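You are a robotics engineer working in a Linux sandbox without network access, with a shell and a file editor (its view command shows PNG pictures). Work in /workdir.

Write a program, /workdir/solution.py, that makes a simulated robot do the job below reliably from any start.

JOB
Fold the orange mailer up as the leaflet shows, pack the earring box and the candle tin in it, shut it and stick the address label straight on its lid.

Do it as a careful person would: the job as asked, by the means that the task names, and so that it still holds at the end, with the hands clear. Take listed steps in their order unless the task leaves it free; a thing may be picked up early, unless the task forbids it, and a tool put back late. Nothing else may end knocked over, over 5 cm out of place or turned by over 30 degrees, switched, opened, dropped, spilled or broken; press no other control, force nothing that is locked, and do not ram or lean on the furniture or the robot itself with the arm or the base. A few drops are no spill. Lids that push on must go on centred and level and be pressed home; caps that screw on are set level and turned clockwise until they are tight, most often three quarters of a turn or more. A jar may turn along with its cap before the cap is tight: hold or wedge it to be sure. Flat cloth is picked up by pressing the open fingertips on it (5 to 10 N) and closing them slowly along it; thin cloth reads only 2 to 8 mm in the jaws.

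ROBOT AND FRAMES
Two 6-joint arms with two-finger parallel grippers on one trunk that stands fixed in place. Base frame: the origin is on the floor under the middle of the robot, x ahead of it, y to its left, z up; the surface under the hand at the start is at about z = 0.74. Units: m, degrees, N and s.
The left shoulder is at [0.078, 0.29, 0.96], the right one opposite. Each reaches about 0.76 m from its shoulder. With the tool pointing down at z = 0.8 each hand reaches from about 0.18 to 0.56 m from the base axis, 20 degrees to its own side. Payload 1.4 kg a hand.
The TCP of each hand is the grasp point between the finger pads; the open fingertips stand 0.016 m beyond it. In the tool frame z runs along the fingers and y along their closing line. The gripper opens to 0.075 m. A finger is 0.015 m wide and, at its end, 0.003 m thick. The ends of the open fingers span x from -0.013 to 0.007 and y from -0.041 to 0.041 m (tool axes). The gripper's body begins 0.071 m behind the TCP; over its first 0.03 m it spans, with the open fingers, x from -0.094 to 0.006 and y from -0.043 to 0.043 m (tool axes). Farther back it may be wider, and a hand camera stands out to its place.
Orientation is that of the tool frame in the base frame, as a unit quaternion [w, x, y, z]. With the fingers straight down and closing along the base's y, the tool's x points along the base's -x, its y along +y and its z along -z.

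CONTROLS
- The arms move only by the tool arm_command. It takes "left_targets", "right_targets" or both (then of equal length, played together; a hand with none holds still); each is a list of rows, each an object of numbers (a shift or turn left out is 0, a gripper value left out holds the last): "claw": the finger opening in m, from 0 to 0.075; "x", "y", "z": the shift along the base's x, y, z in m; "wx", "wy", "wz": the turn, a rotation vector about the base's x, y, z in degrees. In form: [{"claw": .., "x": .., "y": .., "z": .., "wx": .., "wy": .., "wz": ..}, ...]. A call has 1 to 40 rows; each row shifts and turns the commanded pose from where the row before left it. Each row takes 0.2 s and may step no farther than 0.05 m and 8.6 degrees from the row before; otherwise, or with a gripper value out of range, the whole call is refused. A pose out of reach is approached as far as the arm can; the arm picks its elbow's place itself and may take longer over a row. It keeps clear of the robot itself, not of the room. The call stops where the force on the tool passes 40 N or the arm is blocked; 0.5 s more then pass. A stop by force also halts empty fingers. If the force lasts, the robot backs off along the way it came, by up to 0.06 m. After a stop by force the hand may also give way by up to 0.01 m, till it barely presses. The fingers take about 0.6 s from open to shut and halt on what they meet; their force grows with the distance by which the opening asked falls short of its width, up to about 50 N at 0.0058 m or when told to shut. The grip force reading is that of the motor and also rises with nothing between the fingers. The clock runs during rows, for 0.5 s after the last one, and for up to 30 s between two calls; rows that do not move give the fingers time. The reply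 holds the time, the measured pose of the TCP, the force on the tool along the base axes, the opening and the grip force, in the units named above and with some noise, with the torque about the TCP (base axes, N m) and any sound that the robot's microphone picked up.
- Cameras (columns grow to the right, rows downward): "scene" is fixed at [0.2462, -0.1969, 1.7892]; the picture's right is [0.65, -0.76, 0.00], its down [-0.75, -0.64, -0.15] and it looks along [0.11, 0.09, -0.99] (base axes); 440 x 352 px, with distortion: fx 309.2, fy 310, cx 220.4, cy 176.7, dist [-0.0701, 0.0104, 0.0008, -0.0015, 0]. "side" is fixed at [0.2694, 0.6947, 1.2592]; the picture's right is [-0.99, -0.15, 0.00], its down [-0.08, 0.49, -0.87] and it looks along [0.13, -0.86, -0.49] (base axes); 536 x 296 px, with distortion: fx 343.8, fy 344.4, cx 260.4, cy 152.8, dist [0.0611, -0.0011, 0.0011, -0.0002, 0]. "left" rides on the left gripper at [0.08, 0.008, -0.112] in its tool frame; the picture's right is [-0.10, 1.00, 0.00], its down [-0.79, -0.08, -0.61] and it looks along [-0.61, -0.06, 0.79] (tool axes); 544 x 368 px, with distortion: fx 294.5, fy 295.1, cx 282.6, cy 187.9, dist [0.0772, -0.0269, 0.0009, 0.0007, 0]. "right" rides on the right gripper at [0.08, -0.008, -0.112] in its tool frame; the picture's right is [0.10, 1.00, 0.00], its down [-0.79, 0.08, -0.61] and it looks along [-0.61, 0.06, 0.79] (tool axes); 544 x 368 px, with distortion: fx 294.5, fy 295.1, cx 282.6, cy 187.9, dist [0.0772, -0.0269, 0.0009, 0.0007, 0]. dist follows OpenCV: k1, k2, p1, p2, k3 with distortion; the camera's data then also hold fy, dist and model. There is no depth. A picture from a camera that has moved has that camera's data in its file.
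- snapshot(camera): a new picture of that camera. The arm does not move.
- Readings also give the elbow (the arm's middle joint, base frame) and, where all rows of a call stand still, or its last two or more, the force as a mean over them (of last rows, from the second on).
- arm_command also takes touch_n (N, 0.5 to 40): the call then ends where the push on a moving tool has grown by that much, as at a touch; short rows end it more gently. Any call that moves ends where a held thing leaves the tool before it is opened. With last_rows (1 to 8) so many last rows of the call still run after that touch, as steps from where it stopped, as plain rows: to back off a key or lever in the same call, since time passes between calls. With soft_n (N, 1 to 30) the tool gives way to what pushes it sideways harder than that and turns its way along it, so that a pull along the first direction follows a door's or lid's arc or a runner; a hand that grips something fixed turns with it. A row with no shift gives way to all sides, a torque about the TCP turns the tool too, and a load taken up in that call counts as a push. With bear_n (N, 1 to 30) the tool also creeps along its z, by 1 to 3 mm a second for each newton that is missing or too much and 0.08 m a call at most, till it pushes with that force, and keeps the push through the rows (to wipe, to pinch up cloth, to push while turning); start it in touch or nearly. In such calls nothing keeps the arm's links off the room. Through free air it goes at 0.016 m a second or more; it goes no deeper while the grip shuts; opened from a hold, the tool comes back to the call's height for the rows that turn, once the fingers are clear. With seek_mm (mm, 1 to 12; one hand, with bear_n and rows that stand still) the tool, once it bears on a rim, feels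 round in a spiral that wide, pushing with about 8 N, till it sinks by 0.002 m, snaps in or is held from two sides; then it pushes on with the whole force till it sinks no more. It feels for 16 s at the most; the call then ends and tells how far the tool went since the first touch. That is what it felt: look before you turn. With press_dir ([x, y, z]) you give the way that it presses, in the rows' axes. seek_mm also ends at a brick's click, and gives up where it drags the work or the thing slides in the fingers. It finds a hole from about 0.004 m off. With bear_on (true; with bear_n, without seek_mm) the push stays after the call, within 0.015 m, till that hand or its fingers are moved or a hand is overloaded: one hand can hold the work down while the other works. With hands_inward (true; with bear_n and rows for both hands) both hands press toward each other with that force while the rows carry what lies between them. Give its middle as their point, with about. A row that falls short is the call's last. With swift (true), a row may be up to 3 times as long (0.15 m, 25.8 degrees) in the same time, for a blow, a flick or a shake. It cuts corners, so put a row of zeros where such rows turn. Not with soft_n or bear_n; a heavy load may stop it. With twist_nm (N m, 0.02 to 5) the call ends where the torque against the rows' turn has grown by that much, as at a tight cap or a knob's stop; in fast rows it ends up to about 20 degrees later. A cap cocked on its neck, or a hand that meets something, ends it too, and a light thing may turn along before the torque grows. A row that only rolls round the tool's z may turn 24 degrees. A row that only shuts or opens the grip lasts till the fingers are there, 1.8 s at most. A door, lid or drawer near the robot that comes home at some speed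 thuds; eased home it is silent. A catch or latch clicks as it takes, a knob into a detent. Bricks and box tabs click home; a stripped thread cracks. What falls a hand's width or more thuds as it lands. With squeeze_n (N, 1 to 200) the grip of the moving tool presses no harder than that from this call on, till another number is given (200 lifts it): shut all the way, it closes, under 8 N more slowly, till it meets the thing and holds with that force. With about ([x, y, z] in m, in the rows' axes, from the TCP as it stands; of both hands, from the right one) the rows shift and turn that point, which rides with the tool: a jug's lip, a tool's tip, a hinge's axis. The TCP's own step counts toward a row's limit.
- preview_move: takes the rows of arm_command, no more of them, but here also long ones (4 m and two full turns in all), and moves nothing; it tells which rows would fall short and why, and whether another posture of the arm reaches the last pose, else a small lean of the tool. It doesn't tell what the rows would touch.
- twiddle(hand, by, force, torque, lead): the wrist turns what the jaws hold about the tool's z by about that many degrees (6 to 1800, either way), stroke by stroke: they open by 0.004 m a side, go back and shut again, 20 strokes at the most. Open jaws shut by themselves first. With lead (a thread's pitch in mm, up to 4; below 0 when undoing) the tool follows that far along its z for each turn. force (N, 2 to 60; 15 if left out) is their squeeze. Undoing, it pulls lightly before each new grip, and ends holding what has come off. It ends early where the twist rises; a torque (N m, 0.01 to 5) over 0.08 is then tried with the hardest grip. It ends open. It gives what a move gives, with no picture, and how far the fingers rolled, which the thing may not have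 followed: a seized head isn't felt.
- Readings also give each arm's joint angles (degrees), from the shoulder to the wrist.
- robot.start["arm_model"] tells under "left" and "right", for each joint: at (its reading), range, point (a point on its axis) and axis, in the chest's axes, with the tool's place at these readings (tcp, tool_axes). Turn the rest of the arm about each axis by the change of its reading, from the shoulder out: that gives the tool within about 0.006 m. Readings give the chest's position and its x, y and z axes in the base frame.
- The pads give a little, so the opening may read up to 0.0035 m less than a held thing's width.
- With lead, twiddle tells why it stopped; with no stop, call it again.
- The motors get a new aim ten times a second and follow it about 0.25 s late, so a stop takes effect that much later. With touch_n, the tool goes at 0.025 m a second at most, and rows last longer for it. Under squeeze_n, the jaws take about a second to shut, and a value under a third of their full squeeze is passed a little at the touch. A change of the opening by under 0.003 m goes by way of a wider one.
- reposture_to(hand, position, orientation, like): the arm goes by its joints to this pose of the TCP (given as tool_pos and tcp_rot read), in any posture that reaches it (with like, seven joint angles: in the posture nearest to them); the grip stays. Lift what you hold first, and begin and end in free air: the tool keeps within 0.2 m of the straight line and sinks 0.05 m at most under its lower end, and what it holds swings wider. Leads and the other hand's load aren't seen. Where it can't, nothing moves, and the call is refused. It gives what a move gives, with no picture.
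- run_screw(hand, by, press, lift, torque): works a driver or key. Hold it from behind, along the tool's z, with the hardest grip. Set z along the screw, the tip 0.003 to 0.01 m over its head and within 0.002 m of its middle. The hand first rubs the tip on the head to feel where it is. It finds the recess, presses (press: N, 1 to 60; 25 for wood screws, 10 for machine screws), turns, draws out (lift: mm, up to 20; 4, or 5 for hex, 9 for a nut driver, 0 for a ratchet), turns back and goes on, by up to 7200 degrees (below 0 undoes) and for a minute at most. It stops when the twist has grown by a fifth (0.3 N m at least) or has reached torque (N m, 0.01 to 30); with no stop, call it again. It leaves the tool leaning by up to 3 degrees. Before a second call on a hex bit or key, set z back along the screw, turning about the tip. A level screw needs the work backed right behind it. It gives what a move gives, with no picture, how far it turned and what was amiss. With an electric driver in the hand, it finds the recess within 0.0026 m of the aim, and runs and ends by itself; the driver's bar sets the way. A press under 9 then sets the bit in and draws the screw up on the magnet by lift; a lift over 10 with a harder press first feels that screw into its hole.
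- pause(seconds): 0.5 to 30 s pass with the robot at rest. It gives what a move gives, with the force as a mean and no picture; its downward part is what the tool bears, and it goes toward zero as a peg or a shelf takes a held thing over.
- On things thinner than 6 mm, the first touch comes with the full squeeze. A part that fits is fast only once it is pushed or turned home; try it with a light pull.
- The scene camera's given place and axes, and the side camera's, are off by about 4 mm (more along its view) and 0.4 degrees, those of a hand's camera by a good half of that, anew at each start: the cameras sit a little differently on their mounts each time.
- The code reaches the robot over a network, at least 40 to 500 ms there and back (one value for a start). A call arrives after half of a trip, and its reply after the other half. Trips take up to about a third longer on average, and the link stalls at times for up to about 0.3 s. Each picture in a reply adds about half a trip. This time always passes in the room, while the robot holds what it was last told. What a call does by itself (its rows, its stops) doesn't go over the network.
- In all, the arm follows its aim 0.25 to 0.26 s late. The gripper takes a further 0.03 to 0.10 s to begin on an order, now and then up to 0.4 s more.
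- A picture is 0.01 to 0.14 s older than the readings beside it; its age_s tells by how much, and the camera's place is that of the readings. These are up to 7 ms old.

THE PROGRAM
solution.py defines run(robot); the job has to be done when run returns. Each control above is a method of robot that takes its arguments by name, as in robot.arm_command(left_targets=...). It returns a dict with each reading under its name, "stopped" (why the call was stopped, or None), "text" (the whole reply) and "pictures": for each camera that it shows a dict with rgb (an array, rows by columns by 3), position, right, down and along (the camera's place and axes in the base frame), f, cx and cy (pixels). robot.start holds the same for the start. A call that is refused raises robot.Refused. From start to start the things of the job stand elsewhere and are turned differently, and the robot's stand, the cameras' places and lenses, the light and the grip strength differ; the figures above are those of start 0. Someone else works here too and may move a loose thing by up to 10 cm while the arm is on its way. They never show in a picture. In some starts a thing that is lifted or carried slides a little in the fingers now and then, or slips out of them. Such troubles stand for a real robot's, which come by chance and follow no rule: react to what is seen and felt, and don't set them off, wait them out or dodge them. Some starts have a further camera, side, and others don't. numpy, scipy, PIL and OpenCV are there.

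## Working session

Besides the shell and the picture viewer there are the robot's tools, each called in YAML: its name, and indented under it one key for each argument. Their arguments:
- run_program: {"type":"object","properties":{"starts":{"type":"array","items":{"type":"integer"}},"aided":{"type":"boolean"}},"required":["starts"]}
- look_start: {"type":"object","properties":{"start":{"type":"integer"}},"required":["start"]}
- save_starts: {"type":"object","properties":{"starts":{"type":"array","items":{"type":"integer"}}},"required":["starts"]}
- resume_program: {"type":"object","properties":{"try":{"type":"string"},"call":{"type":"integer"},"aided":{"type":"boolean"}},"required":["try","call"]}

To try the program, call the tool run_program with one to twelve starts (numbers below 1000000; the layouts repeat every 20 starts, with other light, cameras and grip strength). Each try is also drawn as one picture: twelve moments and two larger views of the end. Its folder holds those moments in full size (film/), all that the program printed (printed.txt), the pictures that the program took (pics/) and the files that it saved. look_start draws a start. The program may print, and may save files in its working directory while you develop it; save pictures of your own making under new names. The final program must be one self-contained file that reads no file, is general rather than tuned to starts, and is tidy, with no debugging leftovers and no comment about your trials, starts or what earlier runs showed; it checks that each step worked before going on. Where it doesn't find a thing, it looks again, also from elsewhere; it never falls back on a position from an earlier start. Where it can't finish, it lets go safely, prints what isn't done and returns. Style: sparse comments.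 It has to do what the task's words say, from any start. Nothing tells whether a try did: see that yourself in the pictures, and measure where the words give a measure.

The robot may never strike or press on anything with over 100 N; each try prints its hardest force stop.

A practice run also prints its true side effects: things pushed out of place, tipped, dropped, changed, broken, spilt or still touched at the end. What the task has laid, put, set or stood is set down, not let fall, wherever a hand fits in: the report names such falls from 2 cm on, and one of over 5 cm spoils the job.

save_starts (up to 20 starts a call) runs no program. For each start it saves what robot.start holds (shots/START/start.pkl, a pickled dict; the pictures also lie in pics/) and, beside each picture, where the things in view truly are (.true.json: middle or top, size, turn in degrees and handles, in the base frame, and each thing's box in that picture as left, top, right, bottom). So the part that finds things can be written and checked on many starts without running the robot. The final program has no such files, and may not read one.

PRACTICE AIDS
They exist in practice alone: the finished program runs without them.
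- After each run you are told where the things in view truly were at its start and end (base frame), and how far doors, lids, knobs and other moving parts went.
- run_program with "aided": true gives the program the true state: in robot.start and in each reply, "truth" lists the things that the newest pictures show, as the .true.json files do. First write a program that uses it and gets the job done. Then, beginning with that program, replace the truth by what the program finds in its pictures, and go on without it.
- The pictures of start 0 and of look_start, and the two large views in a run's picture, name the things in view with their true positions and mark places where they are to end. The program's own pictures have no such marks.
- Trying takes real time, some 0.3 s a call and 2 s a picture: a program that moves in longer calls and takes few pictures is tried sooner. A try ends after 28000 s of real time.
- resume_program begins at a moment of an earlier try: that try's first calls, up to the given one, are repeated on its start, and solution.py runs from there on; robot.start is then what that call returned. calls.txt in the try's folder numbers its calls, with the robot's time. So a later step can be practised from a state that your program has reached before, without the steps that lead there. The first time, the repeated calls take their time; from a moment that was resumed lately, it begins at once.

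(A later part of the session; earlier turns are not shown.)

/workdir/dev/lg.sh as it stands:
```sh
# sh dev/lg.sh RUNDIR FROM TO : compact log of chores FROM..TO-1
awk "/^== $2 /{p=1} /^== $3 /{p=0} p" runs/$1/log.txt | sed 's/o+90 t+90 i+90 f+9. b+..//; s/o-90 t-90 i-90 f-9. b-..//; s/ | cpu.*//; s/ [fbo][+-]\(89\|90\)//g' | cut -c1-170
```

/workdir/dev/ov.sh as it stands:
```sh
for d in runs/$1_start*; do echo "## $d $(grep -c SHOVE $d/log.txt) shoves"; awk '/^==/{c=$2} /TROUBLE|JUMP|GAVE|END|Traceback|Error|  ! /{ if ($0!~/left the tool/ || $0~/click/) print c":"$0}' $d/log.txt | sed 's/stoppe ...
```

View /workdir/runs/081_start30/film.png

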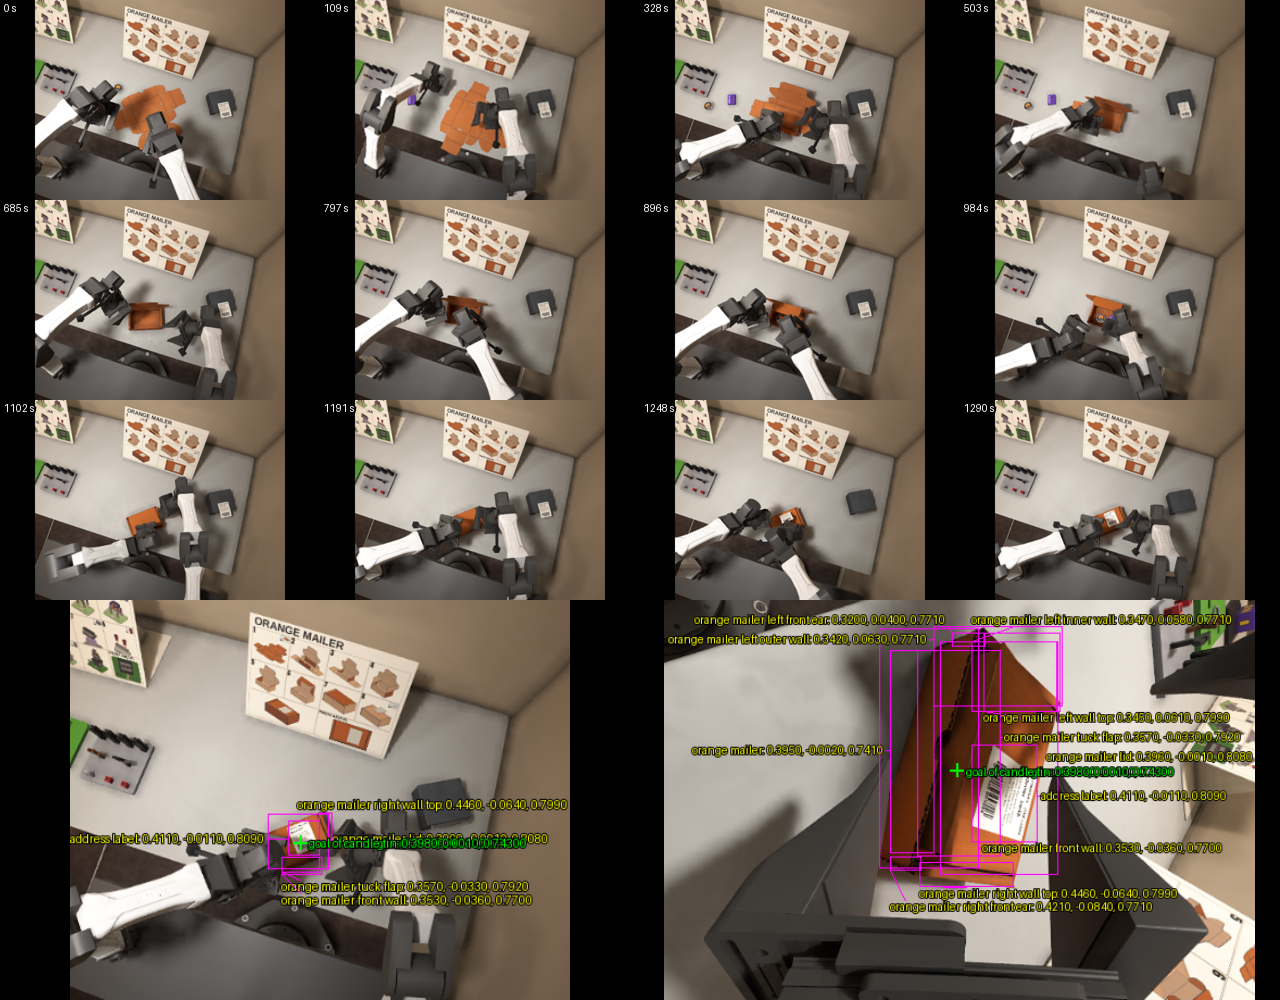

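```bash
cd /workdir && for s in 56 32 28 42 33 35 37; do echo "--- $s"; sh dev/lg.sh 081_start$s 17 19 | grep -E '^ +[0-9]+ .*(r\(12 -2[0-9] 6|r\(52|l\(7 27|l\(-38)|LOOK' | tail -6 | cut -c1-170; done; sh dev/ov.sh 081 2>&1 | cut -c1-200 | head -70
```

```text
--- 56
    684 r(12 -23 67) e(0 3 3) F(-0 1 1) o0.2 | (-3 -4 -1) i+89
    685 l(7 27 60) e(-1 1 6) F(-2 0 11) o1.2 | (-2 -4 -1) 
    686 r(12 -23 67) e(1 2 2) F(-0 1 1) o11.9 | (-2 -4 -1) 
    687 r(52 -80 122) e(-1 2 4) F(-1 0 -1) o11.9 | (-2 -4 -1) 
    689 l(-38 12 110) e(2 -1 1) F(1 1 -1) o1.3 | (-3 -4 -1) 
  LOOK 695 l r (421 21 -70)  F89 B92 L92 T85  w+90  w-90 | true (-2 -5 -1) F89 L92 T88 t+90 i+89 w+103 t-91 w-97
--- 32
    786 r(12 -23 67) e(-1 4 3) F(1 -1 1) o0.1 | (3 2 -1) 
    787 l(7 27 60) e(1 -1 4) F(-1 -1 10) o2.3 | (5 1 0) i+88
    788 r(12 -23 67) e(1 4 4) F(-0 1 1) o12.6 | (5 1 0) 
    789 r(52 -80 122) e(-1 1 1) F(-1 1 -1) o12.6 | (5 1 0) 
    791 l(-38 12 110) e(2 -3 -1) F(2 1 -0) o2.5 | (4 -2 0) 
  LOOK 797 l r (419 18 -60)  F89 B92 L91 T85 t+90 i+90 b+88 w+93  w-90 | true (5 1 -0) F89 L91 t+91 w+103 t-92 i-88 w-95
--- 28
    601 r(12 -23 67) e(-3 5 -2)r(2 1 0) F(1 1 2) o0.2 | (1 2 -0) 
    602 l(7 27 60) e(-1 1 5) F(-3 -1 11) o1.3 | (2 1 -0) L91
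    603 r(12 -23 67) e(-3 9 1)r(3 1 0) F(0 -0 0) o12.4 | (2 1 -0) 
    604 r(52 -80 122) e(-1 4 1)r(2 1 0) F(-0 1 -1) o12.4 | (2 1 -0) F87
    606 l(-38 12 110) e(-3 -4 -4) F(-1 -2 -1) o1.5 | (0 -2 1) 
  LOOK 613 l r (399 16 -60)  F87 B92 L82 T89  w+91  w-90 | true (1 1 0) F87 B91 L91 T88 t+94 t-92 i-87 w-102
--- 42
    619 r(12 -23 67) e(-1 6 3)r(2 1 0) F(-0 -0 2) o1.2 | (-3 5 1) 
    620 l(7 27 60) e(-2 3 5) F(-3 -1 11) o1.4 | (-2 4 -0) 
    621 r(12 -23 67) e(-1 5 1)r(2 0 0) F(0 -0 0) o11.9 | (-2 4 -0) 
    622 r(52 -80 122) e(-2 5 3)r(2 1 -0) F(-1 1 -2) o11.9 | (-2 4 -0) 
    624 l(-38 12 110) e(1 1 3) F(2 1 -1) o1.5 | (-2 4 -0) 
  LOOK 630 l r (405 18 -62)  F89 B92 L91 T85  w+90  w-90 | true (-2 2 -0) L91 t+94 i+85 w+101 t-93 i-86 w-100
--- 33
    582 r(12 -23 67) e(0 1 5) F(0 -0 3) o0.5 | (1 3 -1) 
    583 l(7 27 60) e(-1 -4 3) F(-1 -1 11) o2.2 | (1 3 -1) 
    584 r(12 -23 67) e(0 0 1) F(1 -0 0) o11.9 | (1 3 -1) 
    585 r(52 -80 122) e(-1 1 1) F(-2 0 -0) o11.9 | (1 3 -1) 
    587 l(-38 12 110) e(2 0 -2) F(2 4 -1) o2.1 | (-1 1 -1) 
  LOOK 593 l r (435 39 -81)  F88 B91 L91 T85  w+90  w-90 | true (-0 4 0) L91 t+92 w+103 t-93 i-86 w-102
--- 35
    646 r(12 -23 67) e(-1 3 -1) F(-1 1 1) o0.4 | (-1 -1 1) 
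    647 l(7 27 60) e(-2 2 5) F(-3 0 12) o1.8 | (-1 -1 1) 
    648 r(12 -23 67) e(-1 4 -1)r(1 1 -0) F(-0 1 0) o12.3 | (-0 -3 1) 
    649 r(52 -80 122) e(-1 2 1)r(1 1 -1) F(-2 2 -0) o12.3 | (-0 -3 1) F87
    651 l(-38 12 110) e(2 2 3) F(3 3 -0) o1.8 | (-1 -2 1) 
  LOOK 657 l r (402 21 289)  F87 B92 L91 T85  w+92  w-90 | true (-1 -2 0) L91 t+92 w+103 t-92 i-87 w-97
--- 37
    620 r(12 -23 67) e(-1 1 2) F(0 -1 2) o0.3 | (1 -4 -0) 
    621 l(7 27 60) e(-1 0 5) F(-4 -2 11) o1.4 | (1 -4 -0) 
    622 r(12 -23 67) e(-1 1 1) F(1 -0 1) o12.3 | (1 -4 -0) 
    623 r(52 -80 122) e(-1 -1 0) F(-1 0 -2) o12.3 | (3 -3 -0) 
    625 l(-38 12 110) e(-0 -3 -2) F(2 1 -1) o1.4 | (1 -4 1) 
  LOOK 630 l r (400 16 -60)  F88 B92 L91 T85  w+89  w-90 | true (1 -2 -0) F88 L91 t+93 w+103 t-93 i-86 w-101
## runs/081_start28 4 shoves
6:  ! 248 heard: click
7:  ! 291 heard: click
17:  TROUBLE 565 the label is still on the printer
19:END 620 1086.7
label [10. -1.  0.] -2.8499999999999943 0.9748946
## runs/081_start30 7 shoves
6:  ! 237 heard: click
7:  ! 279 heard: click
17:  TROUBLE 631 the label lies askew
17:GAVE UP the address label
label [28. -2.  0.] 11.10000000000008 0.62264436
## runs/081_start32 14 shoves
4:  TROUBLE 149 a hand has met something on its way
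6:  ! 395 heard: click
7:  ! 466 heard: click
19:END 803 1578.3
label [10.  2.  0.] -0.15000000000000568 0.96244574
## runs/081_start33 5 shoves
6:  ! 227 heard: click
7:  ! 281 heard: click
19:END 599 1112.0
label [9. 6. 0.] -1.8000000000000114 0.95969754
## runs/081_start35 7 shoves
1:  TROUBLE 62 the earring box is not where it was
1:  TROUBLE 69 the earring box is not where it was
6:  ! 284 heard: click
7:  ! 322 heard: click
19:END 663 1316.4
label [10. -1.  0.] -2.6999999999999886 0.9720535
## runs/081_start37 6 shoves
6:  ! 258 heard: click
7:  ! 296  heard: click
7:  ! 303 right hand out of reach, : row 2 (row 2: the arm would meet the other arm; short by 0.006 m and 0.0 degrees)
19:END 637 1109.3
label [10.  2.  0.] -2.1000000000000227 0.9794808
## runs/081_start42 7 shoves
6:  ! 262 heard: click
7:  ! 311 heard: click
19:END 637 1086.8
label [11.  5.  0.] -3.3000000000000114 0.98212826
## runs/081_start56 10 shoves
6:  ! 279 heard: click
7:  ! 334 heard: click
10:  JUMP 391 earring box (60 37)
10:  TROUBLE 395 the earring box is not between the fingers
19:END 701 1255.3
label [14.  2.  0.] -1.8000000000000114 0.9732823
```

```bash
cd /workdir && sh dev/lg.sh 081_start33 15 18 | cut -c1-190 | grep -v '^    5[0-3][0-9] ' | head -40; echo; sh dev/lg.sh 081_start32 3 7 | grep -E '==|SHOVE|TROUBLE|AT|!' | cut -c1-150; sed -n 290,335p src/task.py
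```

```text
== 15 shutting the lid call 483 t 886 cpu 42
  SHOVE 483 (424 18 -90) (440 40 -80)
  LOOK 486 (423 16 -88)  F89 B84 T64  w+104  w-102 | true (-3 6 -1) F90 B84 L-1 T63 t+93 t-93 i-86 w-102
    488 l(-44 -52 32) e(1 -0 1) F(-1 0 1) o33.8 | (-1 5 1) L-1 i-86
    489 l(-44 -52 32) e(0 1 1) F(-1 -2 -0) o27.9 | (-1 5 1) 
    490 l(-44 -52 32) e(0 1 1) F(-1 -1 1) o2.3 | (-0 6 -0) 
    491 l(-56 -43 32) e(1 1 1) F(-0 1 -0) o2.3 | (-20 22 10) 
    492 l(-44 -57 32) e(1 -0 1) F(2 2 -1) o26.2 | (2 6 0) 
    493 l(-55 -60 85) e(-2 -0 -1) F(1 -1 -2) o26.2 | (2 6 0) 
  LOOK 498 l r (441 38 -80)  F89 B84 T64  w+103  w-103 | true (-0 5 0) T63 t+93 i+86 w+103 t-93 w-102
  AT 498 (441 38 -80) s -1 leeway 17
  LOOK 501 r (441 38 -80)  F93 B84 T64  w+102  w-102 | true (-0 5 0) F90 B84 T63 t+93 i+86 w+103 w-102
  LOOK 508 r (441 38 -80)  F93 B84 T64  w+101  w-102 | true (-0 5 0) F90 B85 T63 b+91 t+93 i+86 w+103 w-102
  LOOK 522 r (441 38 -80)  F90 B87 L78 T97  w+90  w-90 | true (-0 5 0) F88 L78 T95 b+91 t+93 i+86 w+103 t-93 w-102
  LOOK 532 l r (438 38 -81)  F92 B88 L93 T82  w+90  w-90 | true (-2 5 1) L95 t+93 w+103 t-93 i-86 w-102
== 16 pressing the lid home call 532 t 970 cpu 50
  AT 532 (438 38 -81) s 1 leeway 17
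  LOOK 535 (439 35 -80)  F92 B88 L93 T83  w+90  w-90 | true (-4 5 0) F87 L95 T84 t+93 t-93 i-86 w-102
    540 r(42 -56 44) e(2 -5 -3) F(1 -3 0) o2.0 | (-2 5 1) 
    541 r(42 -54 44) e(3 -4 -1) F(1 -7 1) o1.9 l(-22 -19 60) e(-1 -4 -3) F(-0 6 14) o1.8 | (-2 5 1) L91 T88
    542 r(42 -91 66) e(1 -3 -1) F(-2 3 -2) o2.0 l(-22 -19 60) e(-2 -0 -2) F(0 -1 10) o1.8 | (-2 5 1) B91
    544 l(-22 -19 105) e(-0 2 3) F(1 -0 -2) o1.8 | (-2 5 1) 
  LOOK 550 l r (438 39 -80)  F89 B92 L92 T85  w+90  w-90 | true (0 5 0) L91 t+92 w+103 t-93 i-86 w-102
== 17 the address label call 553 t 1034 cpu 51
  AT 553 (438 39 -80) s 1 leeway 23
  SEEK 560 address label (584 -269 -105) (590 -266 75 -105 0)
    564 r(307 46 79) e(0 1 -0) F(-1 -2 1) o22.5 | (0 5 0) 
    567 r(317 67 77) e(-0 0 -0) F(-0 -2 -0) o22.5 | (0 5 0) 
    568 r(318 68 82) e(-1 -3 -5) F(-1 -1 -2) o13.4 | (0 5 0) 
    569 r(318 69 83) e(1 -1 5) F(-1 -0 -0) o0.5 | (0 5 0) 
    570 r(297 25 137) e(1 -0 -0) F(-0 -0 -1) o0.5 | (0 5 0) 
  LOOK 577 (440 35 -81)  F89 B91 L92 T85  w+90  w-90 | true (-4 4 1) F89 L91 T88 t+92 w+103 t-93 i-86 w-102
    580 r(12 -2 119) e(1 -1 -2) F(0 -1 0) o0.5 | (0 5 0) 
  LOOK 581 (439 35 -81)  F89 B91 L92 T85  w+90  w-90 | true (-4 5 1) F89 L91 T88 t+92 w+103 t-93 i-86 w-102
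    582 r(12 -23 67) e(0 1 5) F(0 -0 3) o0.5 | (1 3 -1) 
    583 l(7 27 60) e(-1 -4 3) F(-1 -1 11) o2.2 | (1 3 -1) 
    584 r(12 -23 67) e(0 0 1) F(1 -0 0) o11.9 | (1 3 -1) 
    585 r(52 -80 122) e(-1 1 1) F(-2 0 -0) o11.9 | (1 3 -1) 
    587 l(-38 12 110) e(2 0 -2) F(2 4 -1) o2.1 | (-1 1 -1) 
  LOOK 593 l r (435 39 -81)  F88 B91 L91 T85  w+90  w-90 | true (-0 4 0) L91 t+92 w+103 t-93 i-86 w-102

== 3 the front wall call 109 t 220 cpu 11
  AT 109 (390 10 -21) s 1 leeway 30
== 4 the right ears call 125 t 254 cpu 12
  SHOVE 125 (388 11 -21) (340 20 -70)
  AT 140 (345 20 -70) s 1 leeway 15
  TROUBLE 149 a hand has met something on its way
  SHOVE 158 (355 21 -69) (340 20 -70)
  SHOVE 172 (350 21 -70) (340 20 -70)
  SHOVE 185 (351 20 -71) (340 20 -70)
  SHOVE 198 (351 22 -71) (340 20 -70)
  SHOVE 213 (349 22 -70) (340 20 -70)
  SHOVE 226 (350 20 -70) (340 20 -70)
  AT 239 (350 20 -71) s 1 leeway 9
== 5 the left ears call 265 t 474 cpu 27
  SHOVE 265 (356 19 -72) (400 20 -90)
  AT 278 (406 20 -91) s -1 leeway 25
== 6 the right side wall call 305 t 553 cpu 31
  SHOVE 305 (413 23 -89) (400 80 -90)
  AT 318 (408 75 -91) s 1 leeway 15
  ! 340 stopped in row 5 (right hand): the held thing left the tool; the commanded pose is now the measured one
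  AT 370 (414 76 -92) s 1 leeway 10
  ! 395 None heard: click
        push = 8.5
        for e in (0, 12, 30, 48, 66, 84, 102, 120, 136):
            way = crank(e, push)
            self.do([way], [hold.but(force=way.force * [0, -1, 0], speed=70)])
            push = np.clip(self.needed(way), 6, 12) if e else push
        self.wait(15)
        self.do([crank(125), crank(100), crank(70), crank(70).but(tip=(120, 0, 200), speed=150)], [hold])
        self.expect(flap=79)
        self.do(other=[hold.but(claw=30)], hold=2)
        self.do(other=[hold.back(105, claw=30, speed=120)])
        self.grips = {}

    def fold_wing(self):
        """Cranks a lid wing round with the fingertip near its outer edge; the lid sways with the push."""
        def crank(e, push=0):
            way = np.clip(e - 8, -4, 62)
            x, y = polar(39, -e) + polar(np.interp(e - way, (0, 50, 95), (8, 6, 1)), 90 - e)
            y += np.interp(e, (0, 20, 80, 135), (rest, 47, 47, 58)) if push and start < 40 else rest
            return Way((72 + x, y, np.interp(e, (100, 160), (112, 106))), lean(-way, *polar(55, -way)), 2, 0, (*polar(push, -90 - e), 0), 80)

        hold = self.hold_front(36)
        rest, start = 51.5 + 115 / np.tan(np.radians(self.state['back'] + self.state['lid'] / 2)), self.angle('wing_') - 22
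        self.go(crank(start).by(28, 10, 14))
        self.do([crank(start)], settle=True)
        push = 5.5
        for e in (0, 20, 40, 60, 80, 100, 120, 140, 160):
            if e > start + 12:
                self.do([crank(e - 10, push * (e > 0)), crank(e, push)])
                push = np.clip(0.92 * self.needed(crank(e, push)), 4, 8) if e > start + 32 else push
        prop = self.s > 0 or self.state['wing+'] < 101
        if prop:
            # one wing has to lean in far enough to prop the tuck flap while the lid is shut
            self.do([crank(166, push + 1.2), crank(172, push + 2.8)])
        self.wait(15)
        self.do([crank(130), crank(100), crank(70), crank(70).but(tip=(135, -25, 130), speed=150)])
        self.expect(wing_=103 if prop else 97, back=85)
        self.leave_front(*hold)

    def shut_lid(self):
        """Swings the lid down with its corner in the V of the open fingers, which keeps the flap bent in."""
        def vee(angle, reach, claw, force=(0, 0), roll=0, speed=60):
            y, z = hinge + polar(100 - reach, 90 + angle) + polar(1.5, angle)
            return Way((0, y, z), rx(roll) @ tilt(90, 30), claw, -1, (0, *force), speed)

        (hand, holder), top = self.roles(), WALL_TOP.mirrored()
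        self.go(other=top.by(z=45))
```

```bash
cd /workdir && cat src/plan.py; sh dev/lg.sh 081_start32 4 5 | sed -n 1,75p | cut -c1-170
```

```text
from hands import *

# ---------------------------------------------------------------- making room for a step

AMPLE, ENOUGH = 30, 14
POSES = np.array(list(product(range(300, 541, 20), range(-220, 221, 20), range(-40, 41, 10))), float)
DETOURS = np.array(list(product(range(-120, 121, 15), range(-120, 121, 15), [0])), float)
PINS = [(x, y, 3) for x, y in [(0, 235), (0, 150), (0, 60)] + symmetric([(60, -85), (170, 0), (85, 0), (60, 80), (85, 165)])]
WALL_TOP = Way((77.5, -8, 60), tilt(0, 10, 40), 2)
WORKPLACE = np.array([(400, 0, 150), (400, 110, 110), (400, -110, 110), (520, 70, 75), (520, -70, 75)])
SLIM = np.r_[np.tile([0, 4, 8, 8, 8, 8, 8, 14, 14, 14, 14], 2), [9] * 12, [3] * 8, 16, 4, 4, 2, [-3] * 8]


class Planner(Hands):
    """Rehearses a step without moving, finds where the mailer has to stand for it, and takes it there."""

    def rehearse(self, s, *stages, state=None):
        """The moments of these stages in the mailer's frame (waypoints, edges, panels), and the state they leave."""
        kept = self.state, self.s, self.grips
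        self.state, self.s, self.grips, moments = posed(state or self.state, (0, 0, 0)), s, {}, []
        for stage in stages:
            self.tape, ways = [{'card': shape(self.state)}], {}
            stage()
            for entry in self.tape:
                if 'card' in entry:
                    panels = stack(panel_boxes(entry['card']))
                    moments.append(({}, rim_of(entry['card'])[0][::5], panels))
                else:
                    ways = {**ways, **entry}
                    moments.append((ways, None, panels))
        outcome, self.tape = posed(self.state, pose_of(kept[0])), None
        self.state, self.s, self.grips = kept
        return moments, outcome

    def margins(self, moment, R, t):
        """How far the moment stays from each limit with the mailer in this place."""
        ways, rim, panels = moment
        if not ways:
            points = rim @ R.T + t
            yield min(self.room.gaps(points).min(), points[:, 0].min() - 140, t[0] - self.room.front - 20)
        postures = []
        for hand, way in ways.items():
            arm = self.arms[hand]
            q, room = arm.inverse(R @ way.p + t, R @ way.R, False)
            yield 2 * room
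            pushed = q + arm.give(q, R @ way.force) if way.force.any() else q
            if pushed is not q:
                yield 2 * min((pushed - LIMITS[:, 0]).min(), (LIMITS[:, 1] - pushed).min())
            if way.force[2] < -2:
                yield 2 * ((R @ way.tip + t)[0] - self.room.front)
            centres, radii = arm.body(q, way.claw)
            links = centres[-LINKS:], radii[-LINKS:]
            yield min(self.room.gaps(centres, radii).min(), gap((centres, radii), TRUNK_BOXES), (links[0][:, 2] - links[1]).min()) + 6
            yield gap(((links[0] - t) @ R, links[1]), panels) + 16
            yield folded(pushed, arm.sg)
            # the robot guards itself by its commanded postures
            postures.append([spheres(joints, arm.sg, way.claw) for joints in (q, pushed)[:1 + (pushed is not q)]])
            yield min(gap(body, TRUNK_BOXES) for body in postures[-1]) - 4
        for pair in product(*postures) if len(ways) == 2 else ():
            yield apart(*[(centres, radii - SLIM) for centres, radii in pair]) + 5

    def leeway(self, moments, pose, floor=-np.inf):
        """The least margin of all moments; the search ends once it is down to the floor."""
        R, t, least = *place(pose), AMPLE
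        for k, moment in enumerate(moments):
            for margin in self.margins(moment, R, t):
                least = min(least, margin)
                if least <= floor:
                    moments.insert(0, moments.pop(k))
                    return least
        return least

    def best_pose(self, moments, yaw):
        here, poses = pose_of(self.state), POSES + [0, 0, yaw]
        costs = (0.015 * norm(poses[:, :2] - here[:2]) + 0.03 * np.abs(wrap(poses[:, 2] - here[2]))
                 + 0.05 * norm(POSES[:, :2] - (400, 20)) + 0.12 * np.abs(POSES[:, 2]))
        best = -60, here
        for k in np.argsort(costs):
            if AMPLE - costs[k] > best[0]:
                score = self.leeway(moments, poses[k], best[0] + costs[k]) - costs[k]
                best = (score, poses[k]) if score > best[0] + 1e-6 else best
        return best

    def arrange(self, stages, plans):
        """Picks one of the plans (side, usual yaw) and clears the way for the stages."""
        tapes = [self.rehearse(s, *stages)[0] for s, _ in plans]
        choice, target = None, None
        for stroke in range(7):
            here = pose_of(self.state)
            now = [self.leeway(moments, here) for moments in tapes]
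            if max(now) >= ENOUGH or stroke == 6 or max(now) > 2 and self.state['lid'] > 40:
                break
            if choice is None:
                found = [self.best_pose(moments, yaw) for moments, (_, yaw) in zip(tapes, plans)]
                choice = np.argmax([score for score, _ in found])
                target = found[choice][1]
            if max(now) >= 0.7 * self.leeway(tapes[choice], target) - 1 - stroke:
                break
            path = self.glide(target)
            self.make_room([(tapes[choice], target)] + [(self.rehearse(1, self.expect)[0], pose) for pose in path])
            if not self.shove(path):
                break
        if max(now) < -4:
            raise Trouble('the mailer cannot be brought within reach')
        self.make_room([(tapes[np.argmax(now)], here)])
        self.s = plans[np.argmax(now)][0]

    def glide(self, target):
        """A smooth chain of poses to the target that keeps the mailer off the things around it."""
        here, rim = pose_of(self.state), rim_of(shape(posed(self.state, (0, 0, 0))))[0][::7]
        change = np.r_[target[:2] - here[:2], wrap(target[2] - here[2])]
        count = int(max(norm(change[:2]) / 25, abs(change[2]) / 8)) + 1
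        costs, paths = np.zeros(1), here[None, None]
        for k in range(1, count + 1):
            poses = here + change * k / count + (DETOURS if k < count else np.zeros((1, 3)))
            points = rim @ rz(poses[0, 2]).T + poses[:, None] * [1, 1, 0]
            gaps = np.min([self.room.gaps(points.reshape(-1, 3)).reshape(len(poses), -1).min(1),
                           points[..., 0].min(1) - 130, poses[:, 0] - self.room.front - 30], 0)
            total = costs[:, None] + norm(paths[:, -1, None, :2] - poses[:, :2]) ** 2 + 30 * np.maximum(25 - gaps, 0) ** 2
            costs, paths = total.min(0), np.concatenate([paths[total.argmin(0)], poses[:, None]], 1)
        return paths[0]

    # ------------------------------------------------ moving the mailer

    def front_ways(self, end, pitch):
        """The hold on the front wall near one of its ends, and the open hand over it, clear of side wall and tuck flap."""
        z, slant = 32 if self.packed else 19, np.tan(np.radians(pitch))
        hold = Way((end * min(44, 64 - (66 - z) * slant), -52, z), tilt(90 * end, pitch), 0, speed=60)
        overhung = self.state['flap'] > 30
        return hold, hold.but(tip=(hold.tip[0] + 25 * end * slant, -52, 80), R=rx(14 * overhung) @ hold.R, claw=46 - 12 * overhung)

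    def take_front(self, end=-1, pitch=24):
        """The other hand pinches the front wall. Returns its waypoint."""
        (hold, over), hand = self.front_ways(end, pitch), self.roles()[1]
        slope = np.tan(np.radians(90 - self.state['front'])) * (self.state['front'] < 80)
        self.go(other=over.by(y=-36 * slope))
        self.confirm()
        self.do(other=[over.but(tip=hold.tip + (0, -33 * slope, 14), speed=80), over.but(tip=hold.tip + (0, -30 * slope, 0))], settle=True)
        self.grips[hand] = pose_of(self.state)
        if self.state['flap'] > 30:
            self.do(other=[hold.but(claw=28)], hold=1)
        self.do(other=[hold], hold=3)
        self.pinched(hand, 'front wall')
        self.expect(front=89)
        return hold, over

    def leave_front(self, hold, over):
        self.do(other=[hold, hold.by(y=-5, claw=over.claw - 8)], hold=2)
        self.do(other=[over.but(tip=hold.tip + (0, -6, 14), claw=over.claw - 8), over.by(y=-8, z=5, claw=over.claw - 8, speed=120)])
        self.grips = {}
        self.expect(front=88 if max(self.state['top+'], self.state['top-']) > 60 else 68)

    def take_flat(self, right, left):
        """Both hands press a closed fingertip on the blank or on the side walls."""
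        self.go(right.by(z=50), left.by(z=50))
        self.confirm()
        self.do([right.by(z=12)], [left.by(z=12)])
        self.confirm()
        self.do(*[[pin.but(speed=30), pin.but(force=(0, 0, -5), speed=40)] for pin in (right, left)])

    def handles(self, pose):
        """The ways to get hold of the mailer: side, merit and the stage that does it."""
        if self.state['lid'] > 15 and self.locked:
            tops = [WALL_TOP.but(R=lean(az, 32, y)) for az in (-40, 0, 40) for y in (-30, -5)]
            return [(1, 0, partial(self.take_flat, right, left.mirrored())) for right in tops for left in tops]
        if not self.state['on_back']:
            return [(s, 0, partial(self.take_front, end, pitch)) for s in (1, -1) for end in (-1, 1) for pitch in (8, 24, 36)]

        def pin(hand, spot):
            reach = (place(pose)[0] @ spot + place(pose)[1] - SHOULDER * [1, SIDE[hand], 1])[:2]
            return Way(spot, tilt(heading(reach) - 90 - pose[2], np.clip(0.17 * (norm(reach) - 360), 10, 40)), 2)

        pins = [spot for spot in PINS if self.state['back'] < 12 or spot[1] > 140]
        return [(1, min(norm(np.subtract(a, b)), 260) / 20, partial(self.take_flat, pin('right', a), pin('left', b)))
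                for a in pins for b in pins if norm(np.subtract(a, b)) > (160 if len(pins) > 5 else 100)]

    def shove(self, path):
        """Moves the mailer as far along the path as one hold allows. Returns whether there was a hold."""
        best = 1, -np.inf, None
        for s, merit, take in self.handles(path[len(path) // 2]):
            moments = self.rehearse(s, take)[0]
            holding = [m for m in moments if m[0]][-1:]
            least, count = self.leeway([m for m in moments if m[0]], path[0], 2), 1
            floor = min(least - 1, 16) if len(holding[0][0]) > 1 else 2
            while least > 2 and count < len(path) and (margin := self.leeway(holding, path[count], 2)) > floor:
                least, count = min(least, margin), count + 1
            if (count, merit + least) > best[:2] and count > 1:
                best = count, merit + least, (s, take, holding[0][0])
        if not best[2]:
            return False
        self.s, take, ways = best[2]
        if len(ways) < 2:
            self.park(self.roles()[0])
        hold, path = take(), path[:best[0]]
        paths = {hand: [way.moved(*place(pose)).but(speed=70) for pose in path] for hand, way in ways.items()}
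        for hand, row in paths.items():
            for a, b in zip(row, row[1:]):
                b.force = ways[hand].force - 0.5 * ways[hand].force[2] * (b.tip - a.tip) / max(norm(b.tip - a.tip), 5)
        self.play_ways({hand: row[1:] for hand, row in paths.items()})
        self.state = posed(self.state, path[-1])
        if hold:
            self.grips = {self.roles()[1]: path[-1]}
            self.leave_front(*hold)
        else:
            self.play_ways({hand: [row[-1].but(speed=40), row[-1].by(z=50, speed=150)] for hand, row in paths.items()})
        self.inspect()
        return True

    # ------------------------------------------------ moving the goods

    def swept(self, uses):
        """Places (x, y, radius) that the card and the hands pass low over the table."""
        places = []
        for moments, pose in uses:
            R, t = place(pose)
            for ways, rim, _ in moments:
                bodies = [self.arms[h].body(self.arms[h].inverse(R @ w.p + t, R @ w.R, False)[0], w.claw) for h, w in ways.items()]
                for centres, radii in bodies or [(rim @ R.T + t, np.zeros(len(rim)))]:
                    places.append(np.c_[centres[:, :2], radii][centres[:, 2] - radii < 35])
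        return np.vstack(places)

    def make_room(self, uses):
        """Sets aside those goods that lie where the mailer or the hands will pass."""
        places = np.vstack([self.swept(uses), WORKPLACE[:len(WORKPLACE) * (self.state['back'] < 5)]])
        for name in GOODS:
            if name in self.things and (norm(places[:, :2] - self.things[name][:2]) - places[:, 2]).min() < 48:
                self.set_aside(name, places)

    def ease(self, hand, way, name):
        """The margin of a grip on one of the goods and of the approach to it."""
        arm, clear, least = self.arms[hand], self.clearance(name), AMPLE
        for w in (way, way.by(z=38), way.back(80)):
            q, room = arm.inverse(w.p, w.R, False)
            least = min(least, 2 * room, clear(arm.body(q, w.claw)) + 6 if room > 1 else -99)
        return least

    def grips_on(self, name, pitches, lengthwise=False):
        """The grips on one of the goods, the easiest first: margin, hand, waypoint and the width between the fingers."""
        x, y, yaw = self.things[name]
        across = [(yaw - 90, 40), (yaw + 90, 40)] + [(yaw, 56), (yaw + 180, 56)] * lengthwise
        options = []
        for hand, pitch, (az, width) in product(HANDS, pitches, product(range(-180, 180, 15), [47]) if name == TIN else across):
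            way = Way((x, y, 5), tilt(az, pitch), min(width + 25, 75))
            twist = abs(wrap(az + 90 - heading(way.tip - SHOULDER * [1, SIDE[hand], 1])))
            effort = 0.04 * twist + 0.1 * abs(pitch - 20) + 6 * (hand == 'right') + 4 * (width > 50)
            options.append((self.ease(hand, way, name) - effort, hand, way, width))
        return sorted(options, key=lambda option: -option[0])

    def pick(self, name, hand, way, width):
        """Takes hold of one of the goods, after a last look from just above it."""
        arm, known = self.arms[hand], self.things[name]
        self.fly({hand: way.back(80)})
        self.wait(0.5)
        found = find(self.view(hand), name, norm(GRID[..., :2] - known[:2]) < 25)
        spin = wrap(2 * (found[0][2] - known[2])) / 2 if found and name == BOX else 0
        if not found or found[1] < 0.8 or norm(found[0][:2] - known[:2]) > 20 or abs(spin) > 15:
            raise Moved(f'the {name} is not where it was')
        way = way.but(tip=(*found[0][:2], way.tip[2]), R=rz(spin) @ way.R)
        self.play_ways({hand: [way.back(28, speed=120)]}, settle=True)
        self.play_ways({hand: [way.back(8, speed=50), way.but(speed=20)]}, firm=True)
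        self.play_ways({hand: [way.but(claw=0)]}, hold=5, squeeze_n=20, firm=True)
        if abs(arm.opening + 1 - width) > 5:
            raise Trouble(f'the {name} is not between the fingers')
        arm.load = dict(ahead=8, radius=30, width=arm.opening)
        del self.things[name]
        self.play_ways({hand: [way.by(z=38, claw=0, speed=100)]})

    def put(self, name, hand, way):
        """Sets down what the hand carries at this waypoint."""
        arm = self.arms[hand]
        self.play_ways({hand: [way.by(z=20, claw=0, speed=120)]}, settle=True)
        if arm.dropped():
            raise Trouble(f'the {name} has slipped out')
        self.play_ways({hand: [way.but(claw=0, force=(0, 0, -2), speed=30)]}, firm=True)
        way, arm.load = way.but(claw=arm.opening + 9), None
        self.play_ways({hand: [way]}, hold=3)
        self.play_ways({hand: [way.by(z=25, speed=80), way.back(40, speed=120).by(z=55)]}, squeeze_n=200)

    def spot_for(self, name, hand, way, width, places):
        """A waypoint at which the hand can leave one of the goods clear of these places and easy to take again."""
        taken = np.vstack([places, WORKPLACE, self.swept([(self.rehearse(1, self.expect)[0], pose_of(self.state))])]
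                          + [(*self.things[n][:2], 45) for n in GOODS if n != name and n in self.things])
        cells = GRID[::6, ::6][cv2.erode(self.room.bare.astype(np.uint8), disc(15))[::6, ::6] > 0]
        cells = cells[(cells[:, 0] > self.room.front + 45) & (norm(cells[:, :2] - SHOULDER[:2] * [1, SIDE[hand]]) < 620)]
        gaps = (norm(cells[:, None, :2] - taken[:, :2]) - taken[:, 2]).min(1)
        for cell in cells[np.argsort(norm(cells - [430, 400, 0]) - 6 * np.minimum(gaps, 85) + 1e4 * (gaps < 52))[:(gaps >= 52).sum()]]:
            az = heading(cell - SHOULDER * [1, SIDE[hand], 1]) - 90
            lengthwise = 45 * (width > 50)
            there = way.but(tip=cell + [0, 0, 5], R=rz(az + lengthwise - heading(way.R[:, 1]) + 180) @ way.R)
            if min(self.ease(hand, w, name) for w in (there, there.but(R=tilt(az - lengthwise, 25)))) > 12:
                return there, np.r_[cell[:2], az - lengthwise + 90]
        return None

    def set_aside(self, name, places):
        for _ in range(4):
            try:
                for margin, hand, way, width in self.grips_on(name, (10, 22, 34, 46), True)[:8]:
                    if margin > -15 and (spot := self.spot_for(name, hand, way, width, places)):
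                        break
                else:
                    return
                self.pick(name, hand, way, width)
                self.fly({hand: spot[0].by(z=38, claw=0)}, 12)
                self.put(name, hand, spot[0])
                self.things[name] = spot[1]
                return
            except Trouble as trouble:
                self.recover(trouble)
                self.seek(name)
        raise Trouble(f'the {name} could not be set aside')
== 4 the right ears call 125 t 254 cpu 12
  SHOVE 125 (388 11 -21) (340 20 -70)
  LOOK 128 (388 11 -21)  F57 B73 | true (5 -2 -1) F61 B71 L5
    131 l(-44 -69 19) e(-2 1 -3) F(1 -1 0) o46.0 | (5 -2 -1) 
    132 l(-44 -52 19) e(-1 -1 -0) F(1 -2 -1) o1.8 | (6 -2 0) F89
    133 l(-116 -10 19) e(-0 -0 2) F(2 -0 -0) o1.8 | (-43 -11 -49) B73
    134 l(-44 -57 19) e(-2 1 1) F(2 1 -1) o38.1 | (5 7 -1) F62
    135 l(-48 -60 85) e(-1 2 1) F(-0 0 -2) o38.1 | (5 7 -1) 
  LOOK 140 l r (345 20 -70)  F60 B75 L3 | true (3 2 -1) F61 B74 L5
  AT 140 (345 20 -70) s 1 leeway 15
  LOOK 142 (345 20 -70)  F59 B75 L3 | true (3 2 -1) F61 B74 L5
    143 l(-43 -69 19) e(-0 -0 -0) F(1 -0 2) o46.0 | (3 2 -1) 
    144 l(-43 -52 19) e(1 0 0) F(-1 -1 1) o1.9 | (6 2 -1) F90
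    145 l(-43 -52 19) e(-0 -2 -2) F(2 -1 14) o1.9 | (5 2 -1) 
  LOOK 147 r (346 19 -71)  F90 B74 L3 | true (3 2 -0) F90 B73 L5
    149 r(112 67 14) e(16 -0 -7)r(-0 -1 -1) F(5 3 -2) o2.3 | (3 2 -0) b+0
  TROUBLE 149 a hand has met something on its way
  LOOK 158 l r (355 21 -69)  F60 B75 L3 | true (4 2 -1) F60 L5
  SHOVE 158 (355 21 -69) (340 20 -70)
  LOOK 161 (356 21 -69)  F60 B75 L4 | true (4 2 -1) F60 B75 L5
    163 l(-44 -69 19) e(0 0 0) F(1 -1 1) o46.1 | (4 2 -1) F60 B75
    164 l(-44 -52 19) e(2 -1 2) F(-2 -1 1) o2.5 | (7 2 -1) F89
    165 l(-49 -66 19) e(3 5 2) F(2 1 -1) o2.5 | (2 -6 -1) 
    166 l(-44 -57 19) e(-1 3 0) F(2 1 -0) o38.0 | (6 12 -1) F61
    167 l(-48 -60 85) e(-2 3 1) F(0 0 -0) o38.0 | (6 12 -1) 
  LOOK 172 l r (350 21 -70)  F60 B73 L6 | true (4 2 -1) F61 B74 L5
  SHOVE 172 (350 21 -70) (340 20 -70)
  LOOK 175 (350 21 -70)  F60 B74 L4 | true (4 2 -1) F61 B74 L5
    176 l(-44 -69 19) e(-0 -1 -1) F(-0 -0 1) o45.8 | (4 2 -1) 
    177 l(-44 -52 19) e(2 -1 2) F(-2 -2 2) o2.0 | (7 2 -1) F90
    178 l(-46 -62 19) e(4 5 2) F(2 2 0) o2.0 | (6 -1 0) 
    179 l(-44 -57 19) e(-0 2 -1) F(2 1 -1) o38.3 | (8 12 -1) F61
    180 l(-48 -60 85) e(-1 1 -0) F(0 -0 -2) o38.3 | (8 12 -1) 
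  LOOK 185 l r (351 20 -71)  F60 B73 L5 | true (4 2 -0) F61 B74 L5
  SHOVE 185 (351 20 -71) (340 20 -70)
  LOOK 188 (351 20 -71)  F60 B74 L4 | true (4 2 -0) F61 B74 L5
    189 l(-44 -69 19) e(0 -1 -0) F(-1 -1 1) o46.0 | (4 2 -0) 
    190 l(-44 -52 19) e(-1 0 1) F(-2 -2 1) o2.0 | (4 3 -0) F89 B73
    191 l(-47 -63 19) e(1 6 0) F(1 2 -1) o2.0 | (3 -1 1) 
    192 l(-44 -57 19) e(-1 3 -1) F(2 1 -1) o38.0 | (6 14 -1) F61
    193 l(-48 -60 85) e(-1 3 -1) F(1 -0 -2) o38.0 | (6 14 -1) 
  LOOK 198 l r (351 22 -71)  F60 B72 L5 | true (4 2 -0) F61 B73 L5
  SHOVE 198 (351 22 -71) (340 20 -70)
  LOOK 201 (351 22 -71)  F60 B73 L5 | true (4 2 -0) F61 B73 L5
    204 l(-44 -69 19) e(1 0 -1) F(1 -0 -0) o45.9 | (4 2 -0) 
    205 l(-44 -52 19) e(1 -0 2) F(-2 -2 1) o2.3 | (5 2 -0) F89
    206 l(-45 -64 19) e(3 5 2) F(2 1 -0) o2.3 | (4 -3 1) 
    207 l(-44 -57 19) e(1 3 1) F(2 1 -2) o37.9 | (5 11 -1) F61
    208 l(-48 -60 85) e(-1 2 1) F(0 -0 -1) o37.9 | (5 11 -1) 
  LOOK 213 l r (349 22 -70)  F60 B72 L5 | true (3 2 -1) F61 B73 L5
  SHOVE 213 (349 22 -70) (340 20 -70)
  LOOK 216 (349 22 -70)  F60 B73 L5 | true (3 2 -1) F61 B73 L5
    217 l(-44 -69 19) e(0 -0 -0) F(0 0 1) o46.2 | (3 2 -1) 
    218 l(-44 -52 19) e(3 0 1) F(-2 -1 2) o2.0 | (7 3 -1) F89
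    219 l(-45 -61 19) e(4 6 2) F(2 2 -1) o2.0 | (6 1 0) 
    220 l(-44 -57 19) e(1 3 0) F(1 1 -1) o37.9 | (8 12 -1) F61
    221 l(-48 -60 85) e(-1 3 0) F(1 0 -0) o37.9 | (8 12 -1) 
  LOOK 226 l r (350 20 -70)  F61 B73 L4 | true (5 3 -1) F61 B73 L5
  SHOVE 226 (350 20 -70) (340 20 -70)
  LOOK 229 (351 20 -70)  F60 B73 L4 | true (4 2 -1) F61 B73 L5
    230 l(-44 -69 19) e(-0 -0 0) F(-0 0 1) o46.1 | (5 3 -1) 
    231 l(-44 -52 19) e(1 -1 2) F(-1 -1 1) o2.2 | (6 1 -1) F90
    232 l(-47 -62 19) e(3 6 2) F(3 1 0) o2.2 | (5 -0 0) 
    233 l(-44 -57 19) e(-1 3 -1) F(3 0 -1) o38.1 | (6 12 -1) F61
    234 l(-48 -60 85) e(-2 3 1) F(-2 0 -1) o38.1 | (6 12 -1) 
  LOOK 239 l r (350 20 -71)  F60 B72 L6 | true (3 2 -0) F61 B73 L5
  AT 239 (350 20 -71) s 1 leeway 9
  LOOK 241 (349 20 -71)  F59 B72 L6 | true (3 3 -0) F61 B73 L5
    244 l(-43 -69 19) e(1 1 0) F(1 -1 0) o46.0 | (3 2 -0) 
    245 l(-43 -52 19) e(5 1 3) F(-1 -2 1) o2.2 | (8 4 -0) F89
    246 l(-43 -52 19) e(3 -1 -0) F(1 0 13) o2.2 | (7 3 -0) 
  LOOK 248 r (353 18 -71)  F89 B72 L6 | true (4 1 -0) F90 B73 L5
    252 r(112 67 14) e(-2 0 1) F(0 -0 -0) o1.1 | (4 1 -0) B79
    253 r(51 30 14) e(-1 7 3) F(1 2 -2) o1.0 | (4 1 -1) B66 b+157
    255 r(112 -67 14) e(-1 -2 -1) F(1 -3 0) o1.1 | (4 1 -1)
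```

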